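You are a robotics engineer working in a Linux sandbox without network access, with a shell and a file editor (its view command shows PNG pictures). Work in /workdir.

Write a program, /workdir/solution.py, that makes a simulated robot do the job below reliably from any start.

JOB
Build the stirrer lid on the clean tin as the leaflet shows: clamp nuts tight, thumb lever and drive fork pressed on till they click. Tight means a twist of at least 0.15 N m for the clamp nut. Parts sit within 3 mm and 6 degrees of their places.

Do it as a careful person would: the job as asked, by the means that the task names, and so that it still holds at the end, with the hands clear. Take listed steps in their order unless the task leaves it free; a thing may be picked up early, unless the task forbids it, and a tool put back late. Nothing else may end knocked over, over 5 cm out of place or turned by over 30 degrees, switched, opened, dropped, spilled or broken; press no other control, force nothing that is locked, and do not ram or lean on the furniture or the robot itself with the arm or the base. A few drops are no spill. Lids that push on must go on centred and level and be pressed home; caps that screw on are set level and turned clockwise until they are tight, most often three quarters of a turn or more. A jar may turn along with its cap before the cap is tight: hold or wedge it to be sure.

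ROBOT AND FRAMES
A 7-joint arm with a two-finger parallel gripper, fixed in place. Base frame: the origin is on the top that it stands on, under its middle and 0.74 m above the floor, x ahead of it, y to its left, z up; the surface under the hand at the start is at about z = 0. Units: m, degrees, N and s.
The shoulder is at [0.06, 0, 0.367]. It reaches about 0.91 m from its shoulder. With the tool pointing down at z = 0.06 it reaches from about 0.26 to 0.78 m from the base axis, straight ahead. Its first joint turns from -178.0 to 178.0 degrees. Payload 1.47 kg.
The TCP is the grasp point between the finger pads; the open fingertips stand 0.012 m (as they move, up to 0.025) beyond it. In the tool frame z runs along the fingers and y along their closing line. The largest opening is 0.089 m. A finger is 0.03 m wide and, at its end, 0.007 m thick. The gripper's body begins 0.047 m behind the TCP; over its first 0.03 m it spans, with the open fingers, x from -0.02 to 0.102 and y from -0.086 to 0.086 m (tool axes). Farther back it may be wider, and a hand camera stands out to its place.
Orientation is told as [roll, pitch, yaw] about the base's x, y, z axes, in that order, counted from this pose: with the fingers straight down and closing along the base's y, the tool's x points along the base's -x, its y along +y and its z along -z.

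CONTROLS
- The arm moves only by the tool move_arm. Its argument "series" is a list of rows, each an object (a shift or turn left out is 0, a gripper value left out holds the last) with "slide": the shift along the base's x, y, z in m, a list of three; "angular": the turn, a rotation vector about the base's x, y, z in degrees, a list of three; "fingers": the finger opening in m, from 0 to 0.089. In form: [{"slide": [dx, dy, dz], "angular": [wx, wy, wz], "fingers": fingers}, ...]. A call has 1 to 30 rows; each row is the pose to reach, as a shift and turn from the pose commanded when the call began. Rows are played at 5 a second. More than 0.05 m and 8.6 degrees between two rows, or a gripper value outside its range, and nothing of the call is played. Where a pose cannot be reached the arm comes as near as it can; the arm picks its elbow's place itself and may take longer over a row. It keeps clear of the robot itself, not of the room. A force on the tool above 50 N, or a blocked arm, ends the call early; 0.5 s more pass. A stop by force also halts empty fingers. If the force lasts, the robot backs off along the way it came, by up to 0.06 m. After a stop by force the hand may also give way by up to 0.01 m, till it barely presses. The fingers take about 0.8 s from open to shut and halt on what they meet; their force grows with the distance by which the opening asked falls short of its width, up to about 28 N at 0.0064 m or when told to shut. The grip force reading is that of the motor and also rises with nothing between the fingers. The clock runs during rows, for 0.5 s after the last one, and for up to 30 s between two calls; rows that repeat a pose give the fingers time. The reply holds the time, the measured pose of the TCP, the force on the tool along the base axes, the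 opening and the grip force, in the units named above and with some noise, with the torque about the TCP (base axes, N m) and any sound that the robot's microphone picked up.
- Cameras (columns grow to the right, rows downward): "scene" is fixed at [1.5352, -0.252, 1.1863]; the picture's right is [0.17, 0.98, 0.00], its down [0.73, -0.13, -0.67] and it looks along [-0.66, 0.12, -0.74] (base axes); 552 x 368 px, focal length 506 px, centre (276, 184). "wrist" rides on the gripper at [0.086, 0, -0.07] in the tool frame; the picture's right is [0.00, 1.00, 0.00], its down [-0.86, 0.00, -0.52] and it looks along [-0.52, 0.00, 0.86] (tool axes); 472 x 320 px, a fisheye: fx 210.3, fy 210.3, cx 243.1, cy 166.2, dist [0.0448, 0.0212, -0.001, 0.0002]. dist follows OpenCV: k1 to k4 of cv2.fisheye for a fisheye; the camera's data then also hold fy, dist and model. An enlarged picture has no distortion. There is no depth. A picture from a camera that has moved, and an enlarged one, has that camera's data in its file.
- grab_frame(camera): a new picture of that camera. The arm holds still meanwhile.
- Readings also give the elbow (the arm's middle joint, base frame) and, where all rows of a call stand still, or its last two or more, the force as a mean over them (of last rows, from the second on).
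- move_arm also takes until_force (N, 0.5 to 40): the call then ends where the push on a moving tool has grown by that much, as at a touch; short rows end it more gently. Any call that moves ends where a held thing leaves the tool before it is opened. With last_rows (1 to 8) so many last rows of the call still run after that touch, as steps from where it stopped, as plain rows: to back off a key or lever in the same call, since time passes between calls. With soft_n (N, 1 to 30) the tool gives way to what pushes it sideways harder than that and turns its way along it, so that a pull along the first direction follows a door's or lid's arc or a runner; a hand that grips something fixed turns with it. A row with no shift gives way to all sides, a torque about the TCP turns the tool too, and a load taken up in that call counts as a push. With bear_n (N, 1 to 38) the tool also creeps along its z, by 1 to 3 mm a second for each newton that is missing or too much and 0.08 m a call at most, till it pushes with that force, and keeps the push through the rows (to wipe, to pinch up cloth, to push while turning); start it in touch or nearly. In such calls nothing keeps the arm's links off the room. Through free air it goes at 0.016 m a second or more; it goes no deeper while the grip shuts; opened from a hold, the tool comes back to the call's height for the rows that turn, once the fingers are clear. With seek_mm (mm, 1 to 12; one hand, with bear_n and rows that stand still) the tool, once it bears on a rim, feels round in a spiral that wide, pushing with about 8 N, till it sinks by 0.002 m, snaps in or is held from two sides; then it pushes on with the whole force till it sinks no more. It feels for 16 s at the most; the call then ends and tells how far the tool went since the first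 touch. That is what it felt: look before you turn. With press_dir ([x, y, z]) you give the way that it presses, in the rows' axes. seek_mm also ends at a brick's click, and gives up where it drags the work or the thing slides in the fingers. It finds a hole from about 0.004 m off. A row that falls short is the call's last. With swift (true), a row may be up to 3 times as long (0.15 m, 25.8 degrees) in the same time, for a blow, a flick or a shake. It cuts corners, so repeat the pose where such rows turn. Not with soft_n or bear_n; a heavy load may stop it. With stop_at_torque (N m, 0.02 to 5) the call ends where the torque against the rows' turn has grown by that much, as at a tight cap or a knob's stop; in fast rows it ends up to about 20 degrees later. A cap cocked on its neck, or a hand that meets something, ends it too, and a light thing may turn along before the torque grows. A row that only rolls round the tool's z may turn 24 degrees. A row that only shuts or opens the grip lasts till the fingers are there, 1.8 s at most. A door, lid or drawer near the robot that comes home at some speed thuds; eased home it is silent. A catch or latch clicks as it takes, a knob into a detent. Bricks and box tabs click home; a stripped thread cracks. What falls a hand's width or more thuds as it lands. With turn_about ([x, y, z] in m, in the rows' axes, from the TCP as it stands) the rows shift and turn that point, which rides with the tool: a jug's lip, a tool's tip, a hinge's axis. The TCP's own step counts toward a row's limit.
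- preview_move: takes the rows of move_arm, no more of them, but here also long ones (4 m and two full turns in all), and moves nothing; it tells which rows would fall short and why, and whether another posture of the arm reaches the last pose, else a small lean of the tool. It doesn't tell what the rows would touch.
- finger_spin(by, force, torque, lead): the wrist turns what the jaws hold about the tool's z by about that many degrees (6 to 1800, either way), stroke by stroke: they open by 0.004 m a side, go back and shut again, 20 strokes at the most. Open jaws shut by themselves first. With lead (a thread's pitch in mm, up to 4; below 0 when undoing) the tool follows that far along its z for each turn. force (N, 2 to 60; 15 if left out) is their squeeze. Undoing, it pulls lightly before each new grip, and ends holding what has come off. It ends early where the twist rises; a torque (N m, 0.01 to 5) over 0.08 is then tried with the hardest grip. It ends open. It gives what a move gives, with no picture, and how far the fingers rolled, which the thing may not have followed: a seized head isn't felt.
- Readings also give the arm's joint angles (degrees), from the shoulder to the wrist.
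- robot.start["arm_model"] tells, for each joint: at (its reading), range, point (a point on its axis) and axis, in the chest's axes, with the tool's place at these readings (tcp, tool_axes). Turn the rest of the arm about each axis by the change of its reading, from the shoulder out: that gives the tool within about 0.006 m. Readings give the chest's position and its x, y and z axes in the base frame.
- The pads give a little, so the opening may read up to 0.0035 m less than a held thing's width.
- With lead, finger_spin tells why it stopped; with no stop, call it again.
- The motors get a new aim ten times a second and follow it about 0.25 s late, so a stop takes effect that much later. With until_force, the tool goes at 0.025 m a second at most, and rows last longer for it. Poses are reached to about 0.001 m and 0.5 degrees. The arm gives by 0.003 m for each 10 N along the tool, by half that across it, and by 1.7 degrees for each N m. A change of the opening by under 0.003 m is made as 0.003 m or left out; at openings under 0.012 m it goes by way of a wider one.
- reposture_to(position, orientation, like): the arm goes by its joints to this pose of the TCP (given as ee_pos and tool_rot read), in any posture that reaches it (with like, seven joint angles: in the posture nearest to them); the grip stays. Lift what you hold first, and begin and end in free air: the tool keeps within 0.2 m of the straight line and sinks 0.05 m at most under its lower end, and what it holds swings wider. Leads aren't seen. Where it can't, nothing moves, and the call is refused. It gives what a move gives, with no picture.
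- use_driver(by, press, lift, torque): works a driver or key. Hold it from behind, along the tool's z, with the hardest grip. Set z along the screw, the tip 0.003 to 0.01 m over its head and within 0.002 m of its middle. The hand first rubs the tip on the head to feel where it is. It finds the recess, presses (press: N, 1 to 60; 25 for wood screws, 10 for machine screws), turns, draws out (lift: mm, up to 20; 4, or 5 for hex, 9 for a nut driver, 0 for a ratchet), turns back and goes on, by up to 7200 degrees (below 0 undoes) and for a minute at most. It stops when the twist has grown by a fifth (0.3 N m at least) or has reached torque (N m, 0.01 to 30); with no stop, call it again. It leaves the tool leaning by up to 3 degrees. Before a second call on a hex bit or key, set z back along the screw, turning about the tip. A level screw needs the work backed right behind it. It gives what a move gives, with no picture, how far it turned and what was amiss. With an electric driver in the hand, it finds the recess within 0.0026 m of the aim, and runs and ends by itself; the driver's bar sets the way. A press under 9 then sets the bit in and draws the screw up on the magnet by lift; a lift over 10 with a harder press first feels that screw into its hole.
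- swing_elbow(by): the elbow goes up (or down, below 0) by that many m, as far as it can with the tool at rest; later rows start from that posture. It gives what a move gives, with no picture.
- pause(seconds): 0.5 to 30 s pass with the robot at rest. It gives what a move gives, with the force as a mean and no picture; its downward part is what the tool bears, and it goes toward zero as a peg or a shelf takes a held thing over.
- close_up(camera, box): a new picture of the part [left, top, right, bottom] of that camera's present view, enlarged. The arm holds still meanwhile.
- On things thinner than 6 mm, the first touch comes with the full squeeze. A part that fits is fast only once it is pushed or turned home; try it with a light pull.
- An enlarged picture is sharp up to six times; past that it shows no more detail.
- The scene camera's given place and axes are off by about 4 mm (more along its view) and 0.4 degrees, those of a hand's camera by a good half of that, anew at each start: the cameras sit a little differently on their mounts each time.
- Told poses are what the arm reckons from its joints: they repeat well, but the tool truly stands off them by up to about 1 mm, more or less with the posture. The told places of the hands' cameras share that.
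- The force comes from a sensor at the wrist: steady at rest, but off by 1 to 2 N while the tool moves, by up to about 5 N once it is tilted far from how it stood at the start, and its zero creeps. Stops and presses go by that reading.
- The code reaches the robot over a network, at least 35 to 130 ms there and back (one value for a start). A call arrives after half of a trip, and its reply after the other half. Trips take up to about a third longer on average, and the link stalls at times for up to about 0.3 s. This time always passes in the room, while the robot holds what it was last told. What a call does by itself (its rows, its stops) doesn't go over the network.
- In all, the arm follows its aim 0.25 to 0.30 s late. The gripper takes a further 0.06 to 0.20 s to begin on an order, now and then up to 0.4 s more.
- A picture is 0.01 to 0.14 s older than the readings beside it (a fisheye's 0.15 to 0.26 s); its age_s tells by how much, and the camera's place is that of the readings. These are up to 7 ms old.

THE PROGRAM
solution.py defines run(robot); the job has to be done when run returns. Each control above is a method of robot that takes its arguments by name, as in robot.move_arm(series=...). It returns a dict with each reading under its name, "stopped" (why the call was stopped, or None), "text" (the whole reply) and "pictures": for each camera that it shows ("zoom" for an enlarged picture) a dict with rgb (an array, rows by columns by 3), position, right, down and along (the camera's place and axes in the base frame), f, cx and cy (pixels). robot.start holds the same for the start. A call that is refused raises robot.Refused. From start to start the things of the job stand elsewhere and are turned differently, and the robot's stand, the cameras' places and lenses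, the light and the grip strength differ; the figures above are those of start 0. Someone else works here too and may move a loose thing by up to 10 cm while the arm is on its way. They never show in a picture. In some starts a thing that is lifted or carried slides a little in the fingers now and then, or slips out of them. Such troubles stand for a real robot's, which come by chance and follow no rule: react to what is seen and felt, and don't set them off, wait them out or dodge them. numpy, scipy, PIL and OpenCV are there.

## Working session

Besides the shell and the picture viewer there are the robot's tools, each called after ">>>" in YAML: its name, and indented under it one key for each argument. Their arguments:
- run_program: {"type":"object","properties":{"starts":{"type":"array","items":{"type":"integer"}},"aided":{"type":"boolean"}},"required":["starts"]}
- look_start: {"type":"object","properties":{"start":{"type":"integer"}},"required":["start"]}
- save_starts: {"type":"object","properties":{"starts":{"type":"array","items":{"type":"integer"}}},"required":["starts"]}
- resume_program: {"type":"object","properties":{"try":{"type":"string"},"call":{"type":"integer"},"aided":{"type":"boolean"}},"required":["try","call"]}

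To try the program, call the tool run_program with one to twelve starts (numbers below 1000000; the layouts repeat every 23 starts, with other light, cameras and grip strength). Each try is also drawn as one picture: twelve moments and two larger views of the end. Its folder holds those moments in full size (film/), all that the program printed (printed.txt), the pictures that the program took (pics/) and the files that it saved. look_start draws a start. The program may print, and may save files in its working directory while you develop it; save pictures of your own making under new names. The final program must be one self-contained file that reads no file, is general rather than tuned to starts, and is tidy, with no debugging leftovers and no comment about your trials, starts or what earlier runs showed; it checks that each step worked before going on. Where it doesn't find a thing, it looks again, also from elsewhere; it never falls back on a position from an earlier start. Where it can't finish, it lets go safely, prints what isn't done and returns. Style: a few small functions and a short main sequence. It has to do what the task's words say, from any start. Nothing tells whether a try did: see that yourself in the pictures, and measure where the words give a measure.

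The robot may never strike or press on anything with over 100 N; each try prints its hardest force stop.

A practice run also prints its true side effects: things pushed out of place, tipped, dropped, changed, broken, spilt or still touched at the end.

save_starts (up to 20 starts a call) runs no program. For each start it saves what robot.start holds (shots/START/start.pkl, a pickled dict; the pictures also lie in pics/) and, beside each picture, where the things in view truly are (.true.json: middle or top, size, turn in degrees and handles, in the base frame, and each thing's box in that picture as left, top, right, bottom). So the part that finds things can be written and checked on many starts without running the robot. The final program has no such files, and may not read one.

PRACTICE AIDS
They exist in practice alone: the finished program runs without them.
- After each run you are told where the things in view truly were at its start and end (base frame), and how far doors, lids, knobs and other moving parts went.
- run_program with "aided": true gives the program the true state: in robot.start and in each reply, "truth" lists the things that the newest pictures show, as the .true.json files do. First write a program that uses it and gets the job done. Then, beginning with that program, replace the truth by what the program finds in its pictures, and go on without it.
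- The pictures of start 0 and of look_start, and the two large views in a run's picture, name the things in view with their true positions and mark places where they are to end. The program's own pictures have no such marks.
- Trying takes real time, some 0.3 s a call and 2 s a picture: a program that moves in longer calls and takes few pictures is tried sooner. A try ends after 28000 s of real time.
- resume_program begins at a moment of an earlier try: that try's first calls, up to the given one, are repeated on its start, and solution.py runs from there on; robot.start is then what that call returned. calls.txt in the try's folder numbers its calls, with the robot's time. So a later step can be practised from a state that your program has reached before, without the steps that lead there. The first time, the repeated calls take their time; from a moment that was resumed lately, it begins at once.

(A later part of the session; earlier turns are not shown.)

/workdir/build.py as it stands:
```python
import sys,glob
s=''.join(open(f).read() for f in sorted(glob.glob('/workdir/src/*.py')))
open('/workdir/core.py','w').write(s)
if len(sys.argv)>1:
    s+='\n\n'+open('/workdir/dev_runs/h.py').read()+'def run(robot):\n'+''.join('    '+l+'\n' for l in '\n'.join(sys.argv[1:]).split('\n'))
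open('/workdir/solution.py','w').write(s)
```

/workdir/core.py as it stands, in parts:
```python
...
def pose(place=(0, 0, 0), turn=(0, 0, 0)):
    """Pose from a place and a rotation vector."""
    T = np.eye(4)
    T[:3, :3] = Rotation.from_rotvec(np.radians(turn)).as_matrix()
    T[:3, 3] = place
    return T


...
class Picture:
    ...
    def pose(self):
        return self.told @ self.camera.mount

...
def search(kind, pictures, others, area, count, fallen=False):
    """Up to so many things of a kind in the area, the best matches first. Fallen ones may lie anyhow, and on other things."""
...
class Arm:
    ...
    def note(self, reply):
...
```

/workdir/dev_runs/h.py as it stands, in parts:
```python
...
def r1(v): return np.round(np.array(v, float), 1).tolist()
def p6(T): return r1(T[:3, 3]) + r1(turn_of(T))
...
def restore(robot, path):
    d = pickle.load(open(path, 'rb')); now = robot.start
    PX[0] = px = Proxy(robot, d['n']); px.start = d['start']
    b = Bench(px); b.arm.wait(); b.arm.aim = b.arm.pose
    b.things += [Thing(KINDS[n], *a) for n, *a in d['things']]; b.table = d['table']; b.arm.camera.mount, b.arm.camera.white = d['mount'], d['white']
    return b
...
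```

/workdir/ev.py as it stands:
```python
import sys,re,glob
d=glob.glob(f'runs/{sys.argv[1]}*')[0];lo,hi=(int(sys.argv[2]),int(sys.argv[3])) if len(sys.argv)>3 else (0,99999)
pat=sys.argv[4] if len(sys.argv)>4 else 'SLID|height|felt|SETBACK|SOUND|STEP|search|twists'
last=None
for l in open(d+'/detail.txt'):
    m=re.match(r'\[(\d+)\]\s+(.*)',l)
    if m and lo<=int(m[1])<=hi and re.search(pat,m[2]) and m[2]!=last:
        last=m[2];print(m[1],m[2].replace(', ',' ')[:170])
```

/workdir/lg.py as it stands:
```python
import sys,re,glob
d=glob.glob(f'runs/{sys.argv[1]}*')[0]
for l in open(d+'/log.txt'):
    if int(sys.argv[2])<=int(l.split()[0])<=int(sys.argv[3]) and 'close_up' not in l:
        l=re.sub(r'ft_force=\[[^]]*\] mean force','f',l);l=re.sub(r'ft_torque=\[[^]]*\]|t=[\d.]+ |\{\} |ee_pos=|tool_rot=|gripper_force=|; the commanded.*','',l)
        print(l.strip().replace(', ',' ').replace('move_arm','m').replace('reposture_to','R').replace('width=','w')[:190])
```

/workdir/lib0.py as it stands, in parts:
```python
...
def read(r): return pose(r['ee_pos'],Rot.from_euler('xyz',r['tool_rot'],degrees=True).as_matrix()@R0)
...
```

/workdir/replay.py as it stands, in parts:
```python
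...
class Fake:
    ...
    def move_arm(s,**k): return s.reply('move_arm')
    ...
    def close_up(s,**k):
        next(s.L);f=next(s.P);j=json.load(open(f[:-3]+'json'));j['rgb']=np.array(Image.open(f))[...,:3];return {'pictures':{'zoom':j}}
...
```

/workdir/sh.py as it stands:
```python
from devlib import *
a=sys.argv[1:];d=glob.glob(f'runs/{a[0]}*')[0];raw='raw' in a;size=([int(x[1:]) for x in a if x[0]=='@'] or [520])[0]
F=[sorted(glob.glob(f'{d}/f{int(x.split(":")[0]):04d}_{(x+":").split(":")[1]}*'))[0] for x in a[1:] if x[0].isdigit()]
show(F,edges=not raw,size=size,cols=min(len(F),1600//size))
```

>>> run_program:
  starts: [1,9,25,26,30,31]

```text
start 1: the program ran to its end; ended at 1909 s after 1305 calls; force stops 0; side effects: none; picture: runs/031_start1/film.png
truly, at the start (base frame, m): stirrer paddle middle [0.242, 0.106, 0.092], turned 38.0 degrees; stirrer lid middle [0.7, 0.004, 0.027], turned 128.0 degrees; shaft seal middle [0.521, -0.186, 0.007], turned -35.0 degrees; rim clamp middle [0.553, 0.232, 0.007], turned 169.0 degrees; rim clamp middle [0.259, 0.373, 0.007], turned -69.0 degrees; rim clamp middle [0.255, 0.23, 0.007], turned 116.0 degrees; rim clamp middle [0.4, 0.126, 0.007], turned -130.0 degrees; pouring slide middle [0.407, -0.089, 0.012], turned -30.0 degrees; lever spring middle [0.537, 0.109, 0.009], turned -141.0 degrees; clamp nut middle [0.323, 0.153, 0.011], turned 103.0 degrees; clamp nut middle [0.337, 0.016, 0.011], turned -19.0 degrees; clamp nut middle [0.291, 0.408, 0.011], turned 152.0 degrees; clamp nut middle [0.483, 0.157, 0.011], turned 142.0 degrees; thumb lever middle [0.713, -0.244, 0.006], turned 65.0 degrees; drive fork middle [0.744, -0.323, 0.008], turned 19.0 degrees; clamp rest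 middle [0.389, 0.29, 0.006], turned 135.0 degrees
truly, at the end (base frame, m): stirrer paddle middle [0.496, 0.001, 0.104], turned -46.0 degrees; stirrer lid middle [0.476, 0.019, 0.152], turned 137.0 degrees; shaft seal middle [0.496, 0.001, 0.166], turned -43.0 degrees; rim clamp middle [0.503, 0.051, 0.14], turned 80.0 degrees; rim clamp middle [0.446, -0.009, 0.14], turned -167.0 degrees; rim clamp middle [0.544, 0.012, 0.14], turned 11.0 degrees; rim clamp middle [0.488, -0.049, 0.14], turned -100.0 degrees; pouring slide middle [0.529, -0.031, 0.157], turned -43.0 degrees; lever spring middle [0.451, 0.044, 0.16], turned 159.0 degrees; clamp nut middle [0.502, 0.045, 0.166], turned 154.0 degrees; clamp nut middle [0.538, 0.01, 0.166], turned 86.0 degrees; clamp nut middle [0.452, -0.008, 0.166], turned 151.0 degrees; clamp nut middle [0.489, -0.042, 0.166], turned 152.0 degrees; thumb lever middle [0.451, 0.043, 0.176], turned 137.0 degrees; drive fork middle [0.496, 0.001, 0.198], turned -43.0 degrees
survey 69 281
Trying again: the clamp lies otherwise than it seemed.
Trying again: the clamp has turned under its nut.
Trying again: the spring lies otherwise than it seemed.
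Trying again: the lever lies otherwise than it seemed.
done 1305 2378

start 9: the program ran to its end; ended at 1678 s after 1203 calls; force stops 0; side effects: none; picture: runs/031_start9/film.png
truly, at the start (base frame, m): stirrer paddle middle [0.263, 0.077, 0.092], turned -132.0 degrees; stirrer lid middle [0.81, -0.215, 0.027], turned 169.0 degrees; shaft seal middle [0.359, 0.123, 0.007], turned -58.0 degrees; rim clamp middle [0.328, 0.26, 0.007], turned -50.0 degrees; rim clamp middle [0.378, 0.183, 0.007], turned 80.0 degrees; rim clamp middle [0.575, 0.09, 0.007], turned 86.0 degrees; rim clamp middle [0.248, 0.254, 0.007], turned -17.0 degrees; pouring slide middle [0.797, -0.007, 0.012], turned -158.0 degrees; lever spring middle [0.602, 0.139, 0.009], turned -10.0 degrees; clamp nut middle [0.539, 0.162, 0.011], turned 68.0 degrees; clamp nut middle [0.356, -0.036, 0.011], turned -28.0 degrees; clamp nut middle [0.208, 0.178, 0.011], turned -89.0 degrees; clamp nut middle [0.508, 0.251, 0.011], turned 94.0 degrees; thumb lever middle [0.329, -0.111, 0.006], turned -162.0 degrees; drive fork middle [0.672, -0.116, 0.008], turned -82.0 degrees; clamp rest middle [0.389, 0.29, 0.006], turned 135.0 degrees
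truly, at the end (base frame, m): stirrer paddle middle [0.494, 0.0, 0.104], turned 139.0 degrees; stirrer lid middle [0.475, 0.019, 0.152], turned 135.0 degrees; shaft seal middle [0.495, 0.0, 0.165], turned 173.0 degrees; rim clamp middle [0.445, -0.008, 0.14], turned -170.0 degrees; rim clamp middle [0.503, 0.051, 0.14], turned 80.0 degrees; rim clamp middle [0.544, 0.009, 0.14], turned 9.0 degrees; rim clamp middle [0.484, -0.049, 0.14], turned -100.0 degrees; pouring slide middle [0.526, -0.032, 0.157], turned 135.0 degrees; clamp nut middle [0.537, 0.008, 0.166], turned -47.0 degrees; clamp nut middle [0.502, 0.044, 0.166], turned -70.0 degrees; clamp nut middle [0.451, -0.007, 0.166], turned -103.0 degrees; clamp nut middle [0.486, -0.043, 0.166], turned 85.0 degrees; thumb lever middle [0.452, 0.044, 0.176], turned 133.0 degrees; drive fork middle [0.494, 0.0, 0.198], turned 135.0 degrees
survey 69 307
Trying again: the paddle is not where it was.
Trying again: the nut lies otherwise than it seemed.
Trying again: the spring lies otherwise than it seemed.
done 1203 2113

start 25: the program ran to its end; ended at 1732 s after 1199 calls; force stops 0; side effects: none; picture: runs/031_start25/film.png
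truly, at the start (base frame, m): stirrer paddle middle [0.274, -0.022, 0.092], turned -135.0 degrees; stirrer lid middle [0.838, -0.286, 0.027], turned -158.0 degrees; shaft seal middle [0.598, -0.225, 0.007], turned 126.0 degrees; rim clamp middle [0.603, 0.054, 0.007], turned 63.0 degrees; rim clamp middle [0.282, 0.28, 0.007], turned 165.0 degrees; rim clamp middle [0.311, 0.117, 0.007], turned -48.0 degrees; rim clamp middle [0.635, 0.117, 0.007], turned 17.0 degrees; pouring slide middle [0.363, 0.021, 0.012], turned -36.0 degrees; lever spring middle [0.409, 0.185, 0.009], turned 84.0 degrees; clamp nut middle [0.577, 0.146, 0.011], turned -174.0 degrees; clamp nut middle [0.324, 0.209, 0.011], turned 7.0 degrees; clamp nut middle [0.368, 0.411, 0.011], turned -58.0 degrees; clamp nut middle [0.451, 0.119, 0.011], turned 80.0 degrees; thumb lever middle [0.785, -0.038, 0.006], turned -162.0 degrees; drive fork middle [0.627, -0.112, 0.008], turned 158.0 degrees; clamp rest middle [0.424, 0.255, 0.006], turned 135.0 degrees
truly, at the end (base frame, m): stirrer paddle middle [0.53, -0.037, 0.104], turned -47.0 degrees; stirrer lid middle [0.511, -0.017, 0.152], turned 133.0 degrees; shaft seal middle [0.53, -0.037, 0.166], turned 118.0 degrees; rim clamp middle [0.541, 0.013, 0.14], turned 78.0 degrees; rim clamp middle [0.48, -0.043, 0.14], turned -171.0 degrees; rim clamp middle [0.579, -0.029, 0.14], turned 8.0 degrees; rim clamp middle [0.519, -0.085, 0.14], turned -103.0 degrees; pouring slide middle [0.56, -0.07, 0.157], turned 133.0 degrees; clamp nut middle [0.52, -0.079, 0.166], turned 89.0 degrees; clamp nut middle [0.573, -0.03, 0.166], turned 73.0 degrees; clamp nut middle [0.486, -0.042, 0.166], turned -179.0 degrees; clamp nut middle [0.539, 0.007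, 0.166], turned 124.0 degrees; thumb lever middle [0.488, 0.008, 0.176], turned 132.0 degrees; drive fork middle [0.53, -0.037, 0.198], turned 133.0 degrees
survey 69 297
done 1199 2233

start 26: the program ran to its end; ended at 1662 s after 1148 calls; force stops 0; side effects: none; picture: runs/031_start26/film.png
truly, at the start (base frame, m): stirrer paddle middle [0.269, -0.118, 0.092], turned 48.0 degrees; stirrer lid middle [0.738, -0.097, 0.027], turned -55.0 degrees; shaft seal middle [0.433, 0.024, 0.007], turned -178.0 degrees; rim clamp middle [0.339, 0.177, 0.007], turned 19.0 degrees; rim clamp middle [0.57, 0.089, 0.007], turned 19.0 degrees; rim clamp middle [0.39, -0.141, 0.007], turned -88.0 degrees; rim clamp middle [0.469, 0.231, 0.007], turned 130.0 degrees; pouring slide middle [0.665, -0.223, 0.012], turned -37.0 degrees; lever spring middle [0.348, 0.002, 0.009], turned 141.0 degrees; clamp nut middle [0.558, 0.141, 0.011], turned -29.0 degrees; clamp nut middle [0.627, 0.025, 0.011], turned -115.0 degrees; clamp nut middle [0.268, 0.082, 0.011], turned -145.0 degrees; clamp nut middle [0.349, 0.36, 0.011], turned -46.0 degrees; thumb lever middle [0.625, -0.378, 0.006], turned -45.0 degrees; drive fork middle [0.558, -0.249, 0.008], turned 61.0 degrees; clamp rest middle [0.424, 0.184, 0.006], turned 135.0 degrees
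truly, at the end (base frame, m): stirrer paddle middle [0.532, -0.107, 0.104], turned -44.0 degrees; stirrer lid middle [0.512, -0.089, 0.152], turned 136.0 degrees; shaft seal middle [0.532, -0.107, 0.165], turned 51.0 degrees; rim clamp middle [0.523, -0.157, 0.14], turned -101.0 degrees; rim clamp middle [0.581, -0.097, 0.14], turned 12.0 degrees; rim clamp middle [0.539, -0.057, 0.14], turned 80.0 degrees; rim clamp middle [0.482, -0.117, 0.14], turned -169.0 degrees; pouring slide middle [0.564, -0.14, 0.157], turned -44.0 degrees; clamp nut middle [0.488, -0.115, 0.166], turned 134.0 degrees; clamp nut middle [0.538, -0.064, 0.166], turned 82.0 degrees; clamp nut middle [0.524, -0.151, 0.166], turned 161.0 degrees; clamp nut middle [0.575, -0.099, 0.166], turned 142.0 degrees; thumb lever middle [0.488, -0.065, 0.176], turned 136.0 degrees; drive fork middle [0.532, -0.107, 0.198], turned 148.0 degrees
survey 69 304
Trying again: the nut lies otherwise than it seemed.
done 1148 2204

start 30: the program ran to its end; ended at 1915 s after 1305 calls; force stops 0; side effects: none; picture: runs/031_start30/film.png
truly, at the start (base frame, m): stirrer paddle middle [0.25, -0.139, 0.092], turned -64.0 degrees; stirrer lid middle [0.789, -0.245, 0.027], turned -126.0 degrees; shaft seal middle [0.624, -0.278, 0.007], turned -5.0 degrees; rim clamp middle [0.708, 0.026, 0.007], turned -95.0 degrees; rim clamp middle [0.305, 0.043, 0.007], turned -46.0 degrees; rim clamp middle [0.521, 0.161, 0.007], turned -21.0 degrees; rim clamp middle [0.301, 0.174, 0.007], turned 79.0 degrees; pouring slide middle [0.621, 0.014, 0.012], turned -106.0 degrees; clamp nut middle [0.683, -0.066, 0.011], turned -9.0 degrees; clamp nut middle [0.428, -0.183, 0.011], turned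 93.0 degrees; clamp nut middle [0.343, 0.124, 0.011], turned 164.0 degrees; clamp nut middle [0.468, -0.04, 0.011], turned 97.0 degrees; thumb lever middle [0.511, -0.266, 0.006], turned 171.0 degrees; drive fork middle [0.756, -0.429, 0.008], turned -106.0 degrees; clamp rest middle [0.46, 0.148, 0.006], turned 135.0 degrees
truly, at the end (base frame, m): stirrer paddle middle [0.565, -0.141, 0.104], turned -46.0 degrees; stirrer lid middle [0.546, -0.122, 0.152], turned 134.0 degrees; shaft seal middle [0.565, -0.142, 0.166], turned -8.0 degrees; rim clamp middle [0.515, -0.149, 0.14], turned -170.0 degrees; rim clamp middle [0.614, -0.134, 0.14], turned 8.0 degrees; rim clamp middle [0.555, -0.191, 0.14], turned -100.0 degrees; rim clamp middle [0.574, -0.091, 0.14], turned 77.0 degrees; pouring slide middle [0.596, -0.174, 0.157], turned 134.0 degrees; lever spring middle [0.522, -0.096, 0.16], turned 96.0 degrees; clamp nut middle [0.573, -0.098, 0.166], turned 20.0 degrees; clamp nut middle [0.521, -0.148, 0.166], turned -114.0 degrees; clamp nut middle [0.556, -0.184, 0.166], turned 47.0 degrees; clamp nut middle [0.608, -0.134, 0.166], turned 50.0 degrees; thumb lever middle [0.522, -0.097, 0.176], turned 134.0 degrees; drive fork middle [0.565, -0.141, 0.198], turned 133.0 degrees
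survey 69 319
Trying again: the nut lies otherwise than it seemed.
Trying again: the slide lies otherwise than it seemed.
Trying again: the slide lies otherwise than it seemed.
done 1305 2360

start 31: the program ran to its end; ended at 1890 s after 1343 calls; force stops 1, the hardest at 257 N; side effects: none; picture: runs/031_start31/film.png
truly, at the start (base frame, m): stirrer paddle middle [0.229, 0.143, 0.092], turned -112.0 degrees; stirrer lid middle [0.849, -0.229, 0.027], turned 41.0 degrees; shaft seal middle [0.349, -0.04, 0.007], turned -31.0 degrees; rim clamp middle [0.562, 0.102, 0.007], turned 57.0 degrees; rim clamp middle [0.38, 0.152, 0.007], turned 134.0 degrees; rim clamp middle [0.295, 0.216, 0.007], turned 161.0 degrees; rim clamp middle [0.488, 0.253, 0.007], turned 75.0 degrees; pouring slide middle [0.426, 0.072, 0.012], turned -158.0 degrees; lever spring middle [0.565, 0.226, 0.009], turned 37.0 degrees; clamp nut middle [0.702, 0.113, 0.011], turned 162.0 degrees; clamp nut middle [0.418, 0.344, 0.011], turned -79.0 degrees; clamp nut middle [0.282, 0.328, 0.011], turned 141.0 degrees; clamp nut middle [0.483, 0.133, 0.011], turned -45.0 degrees; thumb lever middle [0.394, -0.133, 0.006], turned 154.0 degrees; drive fork middle [0.669, -0.247, 0.008], turned 81.0 degrees; clamp rest middle [0.424, 0.255, 0.006], turned 135.0 degrees
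truly, at the end (base frame, m): stirrer paddle middle [0.53, -0.034, 0.104], turned 135.0 degrees; stirrer lid middle [0.511, -0.015, 0.152], turned 134.0 degrees; shaft seal middle [0.531, -0.034, 0.165], turned -46.0 degrees; rim clamp middle [0.52, -0.084, 0.14], turned -101.0 degrees; rim clamp middle [0.579, -0.026, 0.14], turned 5.0 degrees; rim clamp middle [0.48, -0.042, 0.14], turned -171.0 degrees; rim clamp middle [0.539, 0.015, 0.14], turned 78.0 degrees; pouring slide middle [0.562, -0.067, 0.157], turned 134.0 degrees; lever spring middle [0.486, 0.009, 0.16], turned -23.0 degrees; clamp nut middle [0.538, 0.009, 0.166], turned 151.0 degrees; clamp nut middle [0.522, -0.078, 0.166], turned 136.0 degrees; clamp nut middle [0.573, -0.027, 0.166], turned 121.0 degrees; clamp nut middle [0.486, -0.041, 0.166], turned 141.0 degrees; thumb lever middle [0.487, 0.009, 0.176], turned 136.0 degrees; drive fork middle [0.53, -0.034, 0.198], turned 134.0 degrees
survey 69 314
Trying again: the clamp slipped out of the hand.
Trying again: the nut lies otherwise than it seemed.
done 1343 2445
```

```bash
cd /workdir; grep -n -E "STOP.*(limit|blocked)|stops so far|SETBACK" runs/031_start31/detail.txt | cut -c1-200 | head; grep -n -E "limit|blocked" runs/031_start31/log.txt | cut -c1-400
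```

```text
284:[342] STOP stopped in row 2: the force on the tool passed its limit at 257 N (the readings are from after the stop); the 
285:[342] SETBACK the clamp slipped out of the hand
286:[343] SOUND {'heard': 'thud', 'stops so far': '1, the hardest at 257 N'}
449:[643] SETBACK the nut lies otherwise than it seemed
833:[1267] SOUND {'heard': 'snap', 'stops so far': '1, the hardest at 257 N'}
881:[1333] SOUND {'heard': 'snap', 'stops so far': '1, the hardest at 257 N'}
342:342 move_arm {'bear_n': 6, 'seek_mm': 4, 'press_dir': [0, 0, -1]} rows=2 t=460.6 ee_pos=[528.5, -92.4, 184.9] tool_rot=[-0.9, -5.0, 80.2] ft_force=[1.6, -1.0, 9.4] mean force=[-5.13, -0.67, 12.82] ft_torque=[-0.08, -0.06, -0.05] width=0.0 gripper_force=22.2 STOP stopped in row 2: the force on the tool passed its limit at 257 N (the readings are from after the stop); the commanded pose is now t
```

```bash
cd /workdir && awk '/STEP 14/{f=1} f' runs/031_start26/detail.txt | grep -v WATCH | cut -c1-170
```

```text
[1072] STEP 14 fork
[1072]   plan fork [558.2, -249.6, 7.2] c6.7 w48 t-16/84 to[530.6, -107.0, 184.5] at[-1.4, 0.0, 23.2]
[1073]   grip 56.0 -> 56.1 0.0N f[0.4, 0.5, 0.3]
[1079]   fit fork n1 s0.67 d[-0.5, 0.2, -0.4] r[0.0, 0.0, 0.1] at[557.7, -249.4, 6.8]
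[1082]   fit fork n2 s0.72 d[-0.3, 0.3, -0.3] r[0.0, 0.0, -0.0] at[557.3, -249.0, 6.5]
[1084]   line 5 left[-0.1, 0.0, 0.1] f[0.7, 0.5, 0.4] w56.1  
[1085]   grip 0.0 -> 48.0 27.7N f[0.7, 0.4, 0.5]
[1089]   fit fork n1 s0.73 d[0.2, 0.7, -0.0] r[-0.0, -0.0, 0.0] at[556.6, -249.5, 6.7] hand
[1099]   fit lid n1 s0.45 d[0.2, -0.5, -0.0] r[0.0, 0.0, 0.5] at[512.6, -88.9, 151.3]
[1099]   fit fork n1 s0.59 d[0.3, -1.1, -0.0] r[-0.0, -0.0, 0.1] at[546.8, -124.3, 235.8] hand
[1104]   fit lid n2 s0.57 d[-0.1, -0.1, 0.0] r[0.0, 0.0, 0.1] at[512.5, -89.0, 151.3]
[1104]   fit fork n1 s0.61 d[0.3, 0.1, -0.0] r[-0.0, -0.0, -0.0] at[530.7, -107.7, 235.6] hand
[1105]   line  left[-0.5, 0.2, -0.3] f[0.4, 0.5, 0.2] w48.0  
[1109]   fit lid n3 s0.62 d[-0.1, -0.1, 0.0] r[0.0, 0.0, 0.1] at[512.5, -89.1, 151.3]
[1109]   fit fork n1 s0.60 d[-0.0, 0.1, -0.0] r[-0.0, -0.1, 0.0] at[530.5, -107.2, 220.4] hand
[1111]   line 4 left[-0.0, 0.3, 10.4] f[0.0, 0.8, 1.2] w48.0 stopped in row 9: the force on 
[1111] height 5.9
[1112] STOP 
[1112] felt -1.5 [-1.6, -0.3]
[1113]   grip 55.0 -> 55.2 0.0N f[0.2, 0.7, 0.5]
[1114]   line  left[0.3, -6.2, -1.7] f[0.2, 0.6, 0.2] w55.2  
[1124]   lid [0.1, 0.2, -0.0, -0.0, -0.0, 0.6] 0.57
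[1124] INSPECT fork [1.4, -0.3, -0.7] [-1.8, -0.8, -0.9] 0.3
[1124]   fit seal n2 s0.70 d[0.6, -0.4, 0.6] r[-1.0, 0.7, -0.1] at[531.2, -107.1, 165.3]
[1125]   grip 0.0 -> 0.0 15.8N f[0.5, 0.4, 0.4]
[1128]   line 4 left[0.2, -0.3, 3.7] f[0.1, 0.5, 1.2] w0.0 stopped in row 13: the force o 
[1129]   line  left[0.2, -0.2, 1.9] f[0.7, 0.5, 3.9] w0.0  
[1129] push [0.3, -0.4, 0.6] [0.1, -0.0, 3.7]
[1130]   line  left[0.6, -0.1, 3.8] f[-0.8, -0.1, 7.3] w0.0  
[1130] push [0.6, -0.2, 0.5] [-1.4, -0.6, 7.1]
[1131]   line  left[1.2, -0.2, 5.9] f[-1.9, 1.1, 10.7] w0.0  
[1131] push [0.9, -0.3, 0.6] [-2.5, 0.5, 10.5]
[1132]   line  left[1.8, -0.1, 7.9] f[-2.7, 0.2, 13.8] w0.0  
[1132] push [1.1, -0.1, 0.6] [-3.3, -0.3, 13.6]
[1133]   line  left[2.5, -0.3, 9.8] f[-3.1, 1.4, 16.9] w0.0  
[1133] push [1.1, -0.3, 0.5] [-3.7, 0.8, 16.7]
[1134]   line  left[2.9, -0.5, 11.7] f[-3.0, 1.5, 19.8] w0.0  
[1134] push [0.9, -0.3, 0.4] [-3.6, 0.9, 19.6]
[1135]   line  left[3.8, -0.6, 13.7] f[-4.5, 0.7, 23.2] w0.0  
[1135] push [1.2, -0.2, 0.4] [-5.1, 0.1, 23.0]
[1136]   line  left[4.5, -0.8, 15.5] f[-4.3, 1.6, 26.0] w0.0  
[1136] push [1.1, -0.4, 0.2] [-4.8, 1.1, 25.8]
[1137] SOUND {'heard': 'snap'}
[1137]   line  left[4.8, -0.9, 16.7] f[-3.7, 0.5, 26.4] w0.0  
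[1137] push [0.6, -0.3, -0.6] [-4.3, -0.1, 26.2]
[1144]   line  left[-0.3, -0.4, 0.4] f[0.3, 0.6, 0.3] w0.0  
[1145]   lid [-0.2, -0.1, 0.1, -0.0, -0.0, 0.1] 0.55
[1145] INSPECT fork [0.1, -0.8, -1.1] [-2.3, 0.1, 2.5] 0.35
[1145]   fit seal n2 s0.74 d[0.5, 0.1, -0.9] r[1.2, -0.9, 0.1] at[531.9, -107.0, 164.4]
[1145] DONE 14 fork 2200s [0.1, -0.8, -1.1, -0.0, -0.0, 2.5]
```

```bash
cd /workdir && awk -F'[][]' '$2>=300 && $2<=350' runs/031_start31/detail.txt | cut -c1-190; python3 lg.py 031_start31 325 346; python3 lg.py 031_start26 1105 1118;  ./py sh.py 031_start31 $(ls runs/031_start31 | grep -E '^f03[23].*clamp' | sed 's/f0*\([0-9]*\)_.*/\1:clamp/' | tail -4) @400
```

```text
[300]   line  left[0.7, -0.8, 0.3] f[-0.1, 0.3, -0.8] w23.2  
[301]   line  left[-0.7, 0.3, 0.1] f[-0.1, 0.5, -0.6] w23.2  
[306]   line  left[0.0, 0.7, -0.2] f[-0.4, -0.1, -0.9] w23.2  
[307]   lid [-0.1, 0.1, -0.0, 0.0, -0.0, -0.1] 0.65
[307] INSPECT clamp [0.0, -0.3, -0.5] [1.4, -1.0, -0.1] 0.76
[307] WATCH sea(1.1 z-0.1 s7) cla(0.3 z-0.5 y-0 s7)
[307]   fit seal n2 s0.73 d[-0.3, -0.3, -0.2] r[-2.1, -0.6, 0.0] at[532.6, -35.4, 165.1]
[307] DONE 3 clamp 687s [0.0, -0.3, -0.5, 0.0, -0.0, -0.1]
[307] STEP 4 clamp
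[307]   plan clamp [488.0, 254.7, 5.6] c1.2 w16 t26/0 to[524.0, -78.5, 140.5] at[-2.6, 0.0, 29.5]
[307]   plan clamp [382.8, 153.7, 6.8] c1.8 w16 t20/-7 to[524.0, -78.5, 140.5] at[-1.8, 0.0, 29.4]
[307]   plan clamp [562.1, 103.3, 5.6] c1.5 w16 t6/-20 to[524.0, -78.5, 140.5] at[-3.1, 0.0, 30.9]
[311]   line  left[0.2, -0.5, 0.5] f[0.3, 0.6, -0.6] w23.2  
[312]   fit clamp n1 s0.79 d[-0.5, -1.5, 0.2] r[0.0, -0.0, -0.0] at[487.5, 253.3, 5.8]
[314]   fit clamp n2 s0.87 d[-0.0, 0.1, 0.3] r[0.0, -0.0, -0.0] at[487.5, 253.3, 6.1]
[315]   line  left[0.4, 0.2, 0.4] f[0.4, 0.4, -0.6] w23.2  
[316]   line 5 left[0.4, 0.0, 0.7] f[0.3, 0.4, -0.6] w23.2  
[317]   grip 0.0 -> 16.0 27.7N f[0.4, 0.6, -0.5]
[319]   fit clamp n1 s0.72 d[0.2, -0.4, 0.0] r[-0.0, 0.6, 0.0] at[487.4, 253.1, 5.9] hand
[320]   line  left[-0.1, -0.2, -0.6] f[0.3, 0.6, -0.8] w16.0  
[321]   line  left[-0.5, -0.4, -1.1] f[0.3, 0.6, -0.6] w16.0  
[329]   fit lid n1 s0.54 d[0.1, 0.3, 0.1] r[-0.0, -0.0, 0.2] at[513.4, -16.6, 152.3]
[329]   fit clamp n1 s0.67 d[1.1, 0.9, -0.0] r[0.1, 0.8, -0.1] at[497.8, -79.3, 187.7] hand
[329] SLID [-1.6, 0.0, 2.2, -0.1, 3.5, -0.0] 0.74
[334]   fit lid n2 s0.57 d[0.0, -0.1, 0.1] r[-0.0, -0.0, -0.0] at[513.4, -16.7, 152.3]
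[334]   fit clamp n1 s0.75 d[-0.2, -0.2, -0.0] r[-0.0, 0.0, -0.0] at[523.6, -84.7, 188.0] hand
[339]   fit lid n3 s0.57 d[-0.0, -0.2, 0.1] r[-0.0, -0.0, 0.1] at[513.3, -16.9, 152.4]
[339]   fit clamp n1 s0.73 d[0.3, 0.1, 0.0] r[-0.0, 0.1, -0.0] at[523.3, -84.5, 172.4] hand
[341]   line 4 left[0.0, 0.3, 6.1] f[-0.1, 0.5, -0.3] w16.0 stopped in row 22: the force o 
[341] height 2.0
[342] STOP stopped in row 2: the force on the tool passed its limit at 257 N (the readings are from after the stop); the 
[342] SETBACK the clamp slipped out of the hand
[343] SOUND {'heard': 'thud', 'stops so far': '1, the hardest at 257 N'}
[343]   line  left[-4.6, 1.4, -5.4] f[-0.2, 0.4, -0.8] w0.0  
[345]   line  left[0.1, 0.2, -0.6] f[-0.2, 0.3, -0.9] w0.0  
325 m rows=3 [497.6 -83.6 217.1] [0.1 -0.8 80.2] f=[-0.18 0.19 -0.71]  w16.0 28.6
330 m rows=5 [523.2 -88.6 215.1] [0.0 -5.1 80.2] f=[-0.05 0.35 -0.84]  w16.0 27.9
335 m rows=4 [523.0 -88.7 199.5] [0.0 -5.1 80.2] f=[-0.12 0.31 -0.87]  w16.0 28.1
340 m rows=3 [522.7 -89.0 193.2] [0.0 -5.1 80.2] f=[-0.05 0.34 -0.86]  w16.0 27.8
341 m {'until_force': 4} rows=27 [523.0 -88.8 169.9] [0.0 -5.1 80.2] ft_force=[-0.1 0.5 -0.3]  w16.0 27.9 STOP stopped in row 22: the force on the tool changed by as much as was asked
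342 m {'bear_n': 6 'seek_mm': 4 'press_dir': [0 0 -1]} rows=2 [528.5 -92.4 184.9] [-0.9 -5.0 80.2] f=[-5.13 -0.67 12.82]  w0.0 22.2 STOP stopped in row 2: the force on the tool passed its li
343 m rows=4 [523.9 -91.0 211.8] [-0.3 -5.0 80.2] f=[-0.23 0.41 -0.77]  w0.0 21.4
344 R rows=0 [521.7 -130.9 200.6] [0.1 -0.1 79.8] ft_force=[-0.3 0.1 -0.5]  w0.0 21.5
345 m rows=3 [521.9 -130.7 200.9] [0.0 -0.1 79.8] f=[-0.19 0.26 -0.86]  w0.0 21.7
1105 m rows=4 [514.8 -123.2 224.1] [-1.5 84.7 -136.7] f=[0.41 0.52 0.15]  w48.0 27.5
1110 m rows=3 [515.0 -123.3 217.9] [-1.4 84.7 -136.6] f=[0.19 0.64 0.09]  w48.0 26.8
1111 m {'until_force': 4} rows=17 [515.2 -123.2 210.2] [-1.4 84.7 -136.6] ft_force=[0.0 0.8 1.2]  w48.0 28.0 STOP stopped in row 9: the force on the tool changed by as much as was asked
1112 m {'bear_n': 6 'seek_mm': 4 'press_dir': [0 0 -1]} rows=2 [516.4 -124.4 202.7] [-4.4 85.0 -140.1] f=[-0.4 0.75 5.93]  w48.0 27.4
1113 m rows=1 [516.3 -124.2 202.7] [-5.2 85.0 -140.8] f=[0.19 0.73 0.47]  w55.2 0.0
1114 m rows=6 [516.7 -130.6 231.0] [-1.7 84.7 -138.4] f=[0.18 0.64 0.21]  w55.2 0.2
1115 m rows=4 [516.7 -130.1 261.9] [-1.7 84.6 -138.4] f=[0.17 0.45 0.43]  w55.2 0.0
1116 R rows=0 [603.7 -154.0 391.7] [-0.2 56.3 -136.9] ft_force=[0.4 0.6 0.1]  w55.2 0.0
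1117 R rows=0 [531.4 -137.3 270.4] [0.2 19.9 -80.1] ft_force=[0.6 0.6 0.4]  w55.2 0.1
1118 m rows=3 [530.7 -137.2 266.9] [0.2 19.9 -80.2] f=[0.48 0.32 0.23]  w55.2 0.0
```

View /workdir/tmp/a.png

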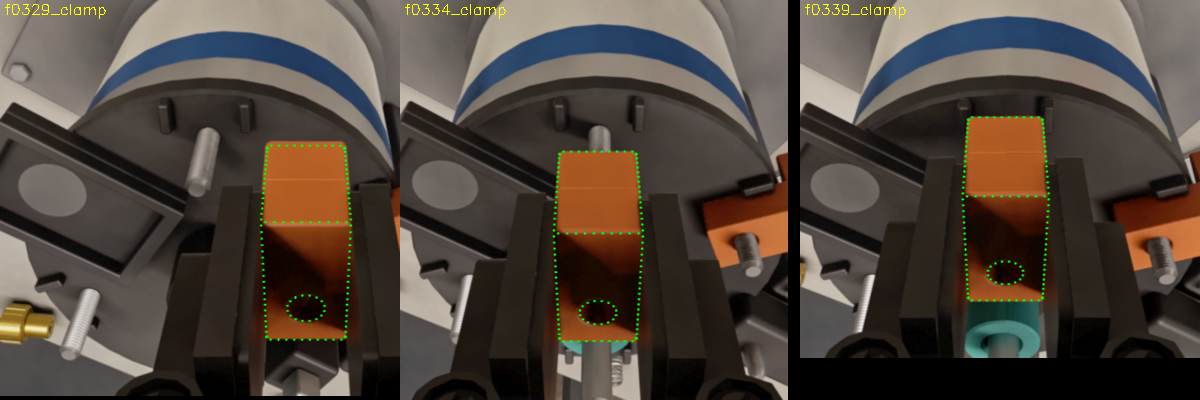

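```bash
cd /workdir && cat > tmp/felt.py <<'E'
import glob,re,collections
H=collections.defaultdict(list);F=collections.defaultdict(list)
for d in sorted(glob.glob('runs/02[3-9]_start*')+glob.glob('runs/03*_start*')):
    try: L=open(d+'/detail.txt').read().splitlines()
    except: continue
    part=None;h=None
    for i,l in enumerate(L):
        if m:=re.search(r'STEP \d+ (\w+)',l): part=m[1]
        if m:=re.search(r'\[(\d+)\] height (\S+)',l): h=float(m[2]);H[part].append(h);n=m[1]
        if m:=re.search(r'\] felt (\S+) ?(.*)',l): F[part].append(f"{d[6:8]}.{d[14:]}:{h}>{m[1]}")
for p in H:
    print(p,len(H[p]),'direct',sum(h<1.2 for h in H[p]),'range',min(H[p]),max([h for h in H[p] if h<1.2]));print('   ',*F[p])
E
python3 tmp/felt.py; python3 ev.py 031_start31 342 420 'search|plan|SETB|INSPECT|lid \[' | cut -c1-150
```

```text
paddle 28 direct 28 range -2.1 0.7
   
lid 28 direct 25 range -1.3 1.0
    23.3:6.1>3.2 23.3:3.2>0.3 23.5:3.8>-1.1
seal 26 direct 25 range -2.6 0.7
    23.5:3.3>-2.3
clamp 107 direct 67 range -1.1 1.0
    23.0:2.2>1.7 23.2:1.5>1.3 23.2:1.6>1.3 23.3:1.5>1.2 23.3:2.0>2.0 23.3:22.6>0.8 23.3:1.6>1.0 23.4:11.1>2.9 23.4:2.8>1.4 23.5:2.4>2.5 23.5:17.3>8.7 23.5:8.4>-7.9 23.5:19.6>-2.9 23.5:23.5>0.9 25.10:22.5>-0.4 25.11:21.8>0.4 25.23:3.8>1.1 25.29:1.6>1.5 25.29:1.3>1.2 25.7:21.4>-1.1 25.7:22.2>0.1 25.7:21.2>-0.5 25.8:22.2>0.9 25.8:21.5>0.6 26.25:2.0>2.0 26.26:20.5>0.9 26.28:20.6>-1.0 26.7:21.0>-0.7 31.1:21.5>-0.2 31.1:4.5>0.8 31.25:1.5>1.5 31.26:1.3>1.3 31.30:3.5>0.2 31.31:22.8>1.5 31.9:22.4>0.8
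nut 100 direct 78 range -0.8 1.1
    23.3:1.5>1.0 23.3:1.4>1.0 23.4:3.8>0.4 23.5:5.7>0.8 23.5:3.5>-0.4 23.5:2.5>2.0 23.6:3.5>-0.1 25.1:2.9>-0.5 25.1:1.5>-0.3 25.1:2.9>-0.2 25.11:2.9>-0.6 25.27:2.4>-1.0 25.7:4.5>-0.6 25.7:2.6>-0.5 25.7:1.9>-1.5 25.8:2.5>-1.1 25.8:2.6>-1.1 26.7:2.8>-0.8 26.7:2.5>-1.0 26.9:3.1>-0.1 31.31:2.9>-0.8 31.9:3.1>-0.5
slide 31 direct 10 range -1.4 0.5
    23.4:1.4>0.2 23.5:2.1>-2.7 23.5:7.8>2.5 23.5:7.7>2.7 23.5:2.7>2.6 23.5:2.3>1.8 25.1:2.1>0.1 25.10:5.6>-0.2 25.11:4.8>0.5 25.23:5.8>0.7 25.7:3.9>-1.2 25.8:3.4>-1.4 26.1:9.5>4.6 26.1:4.6>4.8 26.26:4.8>-0.8 26.28:2.9>-0.8 26.7:4.2>-1.1 29.9:4.7>-0.4 31.1:5.5>0.2 31.26:4.8>-0.7 31.31:4.0>-0.8
spring 29 direct 12 range -1.5 0.9
    23.0:8.7>-0.4 23.4:11.0>-0.0 23.5:10.9>-0.0 23.5:6.7>-2.3 25.1:11.9>0.8 25.10:3.4>2.4 25.23:15.6>11.7 25.23:10.6>2.8 25.27:3.2>-6.6 25.29:2.1>2.1 25.7:8.8>-0.3 26.7:2.4>1.9 26.9:9.1>-1.1 31.1:8.7>-0.6 31.30:9.9>-1.1 31.31:1.8>1.0
lever 42 direct 16 range -1.6 0.9
    23.0:7.4>-0.1 23.3:6.9>-0.4 23.5:2.9>2.7 23.5:2.8>0.9 25.1:1.9>1.8 25.1:1.4>0.9 25.10:7.5>-0.2 25.11:7.1>-0.3 25.23:5.5>-3.2 25.23:1.9>-6.4 25.23:6.6>-2.0 25.23:5.5>-3.2 26.1:10.6>10.6 26.1:5.6>5.5 26.1:6.8>6.8 26.1:6.8>6.9 26.1:7.6>7.6 26.1:7.0>7.0 26.1:5.0>4.0 26.1:7.2>7.1 26.25:7.2>6.7 26.25:8.7>1.2 26.28:6.3>-1.0 26.7:6.8>-0.3 31.31:6.7>-0.7 31.9:9.0>1.6
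fork 23 direct 13 range -3.2 0.5
    23.5:10.6>0.3 26.25:7.4>-0.9 26.26:4.6>-3.1 26.28:7.1>-1.4 26.7:3.9>2.7 26.7:8.7>-0.3 26.9:6.0>-1.5 30.9:6.5>-0.8 31.1:6.7>-0.8 31.26:5.9>-1.5
342 SETBACK the clamp slipped out of the hand
355 search clamp [(0.62 [630.0 -98.0 12.3] [0.0 0.0 -1.0])]
355 plan clamp [382.8 153.7 6.8] c1.9 w16 t13/-13 to[524.3 -78.6 140.8] at[-0.9 0.0 30.2]
355 plan clamp [562.1 103.3 5.6] c1.2 w16 t6/-20 to[524.3 -78.6 140.8] at[-3.1 0.0 29.9]
355 plan clamp [630.0 -98.0 12.3] c29.0 w31 t-17/-18 to[655.1 35.9 11.7] at[7.2 -0.0 18.8]
398 lid [1.1 -0.9 -0.0 0.0 -0.0 -0.7] 0.64
398 INSPECT clamp [0.1 -0.2 0.5] [-1.3 -0.8 1.0] 0.72
398 plan clamp [382.8 153.7 6.8] c1.7 w16 t13/-13 to[573.2 -27.2 140.6] at[-0.9 0.0 30.2]
398 plan clamp [630.0 -98.0 12.3] c28.2 w31 t-17/-18 to[576.8 134.5 11.7] at[7.2 -0.0 18.8]
```

```bash
cd /workdir && grep -c REFUSED runs/031_start31/detail.txt; sed -n 340,343p runs/031_start31/calls.txt; cat > tmp/exp.txt <<'E'
b=restore(robot,'/workdir/runs/031_start31/st4.pkl'); a=b.arm; print(p6(a.pose),a.opening,r1(a.force))
def shot(name):
    for cam,box in (('wrist',[170,90,320,240]),('scene',None)):
        if box is None:
            c=a.robot.start['pictures']['scene']; d=a.pose[:3,3]/1000-np.array(c['position']); z=d@c['along']; u,v=c['cx']+c['f']*(d@c['right'])/z,c['cy']+c['f']*(d@c['down'])/z; box=[u-40,v-25,u+40,v+35]
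        cv2.imwrite(f'{name}_{cam}.png',a.robot.close_up(camera=cam,box=[float(x) for x in box])['pictures']['zoom']['rgb'][...,::-1])
shot('before')
for k in range(3):
    r=a.note(a.robot.move_arm(series=[{}, {}], bear_n=6, seek_mm=4, press_dir=[0, 0, -1])); print(r['text'][:900]); shot(f'after{k}')
    if a.opening<10: break
E
python3 build.py "$(cat tmp/exp.txt)"
```

```text
1
340 452.4 s move_arm
341 457.5 s move_arm
342 460.6 s move_arm
343 462.1 s move_arm
```

>>> resume_program:
  try: "031_start31"
  call: 341

```text
start 31: the program ran to its end; ended at 506 s after 12 calls; force stops 1, the hardest at 50 N; side effects: wt lid is still touched; wt clamp is still touched; picture: runs/032_start31/film.png
truly, at the start (base frame, m): stirrer paddle middle [0.229, 0.143, 0.092], turned -112.0 degrees; stirrer lid middle [0.849, -0.229, 0.027], turned 41.0 degrees; shaft seal middle [0.349, -0.04, 0.007], turned -31.0 degrees; rim clamp middle [0.562, 0.102, 0.007], turned 57.0 degrees; rim clamp middle [0.38, 0.152, 0.007], turned 134.0 degrees; rim clamp middle [0.295, 0.216, 0.007], turned 161.0 degrees; rim clamp middle [0.488, 0.253, 0.007], turned 75.0 degrees; pouring slide middle [0.426, 0.072, 0.012], turned -158.0 degrees; lever spring middle [0.565, 0.226, 0.009], turned 37.0 degrees; clamp nut middle [0.702, 0.113, 0.011], turned 162.0 degrees; clamp nut middle [0.418, 0.344, 0.011], turned -79.0 degrees; clamp nut middle [0.282, 0.328, 0.011], turned 141.0 degrees; clamp nut middle [0.483, 0.133, 0.011], turned -45.0 degrees; thumb lever middle [0.394, -0.133, 0.006], turned 154.0 degrees; drive fork middle [0.669, -0.247, 0.008], turned 81.0 degrees; clamp rest middle [0.424, 0.255, 0.006], turned 135.0 degrees
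truly, at the end (base frame, m): stirrer paddle middle [0.53, -0.035, 0.104], turned 139.0 degrees; stirrer lid middle [0.512, -0.015, 0.152], turned 135.0 degrees; shaft seal middle [0.53, -0.034, 0.167], turned -46.0 degrees; rim clamp middle [0.562, 0.102, 0.007], turned 57.0 degrees; rim clamp middle [0.38, 0.152, 0.007], turned 134.0 degrees; rim clamp middle [0.482, -0.043, 0.14], turned -169.0 degrees; rim clamp middle [0.522, -0.083, 0.142], turned -104.0 degrees; pouring slide middle [0.426, 0.072, 0.012], turned -158.0 degrees; lever spring middle [0.565, 0.226, 0.009], turned 37.0 degrees; clamp nut middle [0.702, 0.113, 0.011], turned 162.0 degrees; clamp nut middle [0.418, 0.344, 0.011], turned -79.0 degrees; clamp nut middle [0.282, 0.328, 0.011], turned 141.0 degrees; clamp nut middle [0.483, 0.133, 0.011], turned -45.0 degrees; thumb lever middle [0.394, -0.133, 0.006], turned 154.0 degrees; drive fork middle [0.669, -0.247, 0.008], turned 81.0 degrees; leaflet middle [0.589, -0.393, 0.133], turned 131.0 degrees
[523.2, -88.9, 170.0, -113.4, 134.6, 5.0] 16.0 [-0.1, 0.4, -0.2]
t: 471.6
ee_pos: [0.5215, -0.0903, 0.1699]
tool_rot: [-0.3, -5.1, 80.8]
ft_force: [-0.2, 1.1, 0.5]
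mean force: [-1.22, 0.69, 5.12]
ft_torque: [-0.09, -0.06, -0.04]
width: 0.016
gripper_force: 27.8
joint angles: [-11.5, 14.1, -1.2, 127.8, 8.7, 38.4, 79.7]
elbow: [0.1801, -0.026, 0.638]
joints allow a turn about the tool's z of: [100.0, -300.0]
the tool went since the first touch: [-0.0017, -0.0011, 0.0]
chest position: [0.0001, 0.0001, 0.367]
chest axes: [[1.0, 0.0, 0.0001], [0.0, 1.0, 0.0], [-0.0001, 0.0, 1.0]]
stops so far: 1, the hardest at 50 N
stopped in row 2: the force on the tool passed its limit at 50 N (the readings are from after the stop); the commanded pose is now the measured one
t: 489.0
ee_pos: [0.519, -0.0863, 0.1698]
tool_rot: [-0.3, -4.9, 80.2]
ft_force: [-2.2, -0.5, 5.4]
mean force: [-0.16, 0.82, 4.87]
ft_torque: [-0.13, 0.1, -0.01]
width: 0.016
gripper_force: 27.9
joint angles: [-10.5, 13.6, -1.8, 128.6, 8.7, 38.1, 80.7]
elbow: [0.178, -0.0228, 0.6388]
joints allow a turn about the tool's z of: [100.0, -300.0]
the tool went since the first touch: [-0.0026, 0.0038, 0.0001]
chest position: [0.0001, 0.0001, 0.367]
chest axes: [[1.0, 0.0, 0.0001], [0.0, 1.0, 0.0], [-0.0001, 0.0, 1.0]]
stops so far: 1, the hardest at 50 N
t: 505.9
ee_pos: [0.5217, -0.0862, 0.1698]
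tool_rot: [-0.2, -5.1, 76.1]
ft_force: [-2.9, -3.5, 5.0]
mean force: [0.21, -0.14, 4.77]
ft_torque: [-0.17, 0.12, -0.02]
width: 0.016
gripper_force: 27.8
joint angles: [-9.5, 13.9, -2.7, 128.3, 9.4, 37.8, 84.4]
elbow: [0.1789, -0.022, 0.6392]
joints allow a turn about the tool's z of: [100.0, -310.0]
the tool went since the first touch: [0.0028, 0.0001, 0.0001]
chest position: [0.0001, 0.0001, 0.367]
chest axes: [[1.0, 0.0, 0.0001], [0.0, 1.0, 0.0], [-0.0001, 0.0, 1.0]]
stops so far: 1, the hardest at 50 N
```

```bash
cd /workdir && python3 -c "
import cv2,numpy as np
d='runs/032_start31/'
ims=[cv2.resize(cv2.imread(d+n+'.png'),(640,480)) for n in ('before_wrist','before_scene')]
cv2.imwrite('tmp/a.png',np.hstack(ims))"; grep -h "plan clamp" runs/031_start*/detail.txt | grep -o "at\[.*" | awk '{print $3}' | sort | uniq -c | sort -k2 | tr '\n' ' '
```

```text
      1 17.6]       3 18.8]       1 22.0]       2 23.6]       1 24.4]       1 24.6]       1 25.6]       1 26.1]       3 29.2]      23 29.4]       7 29.5]       4 29.9]       2 30.2]       3 30.5]       2 30.6]       3 30.9]       2 31.1]       5 31.6]       4 32.1] 
```

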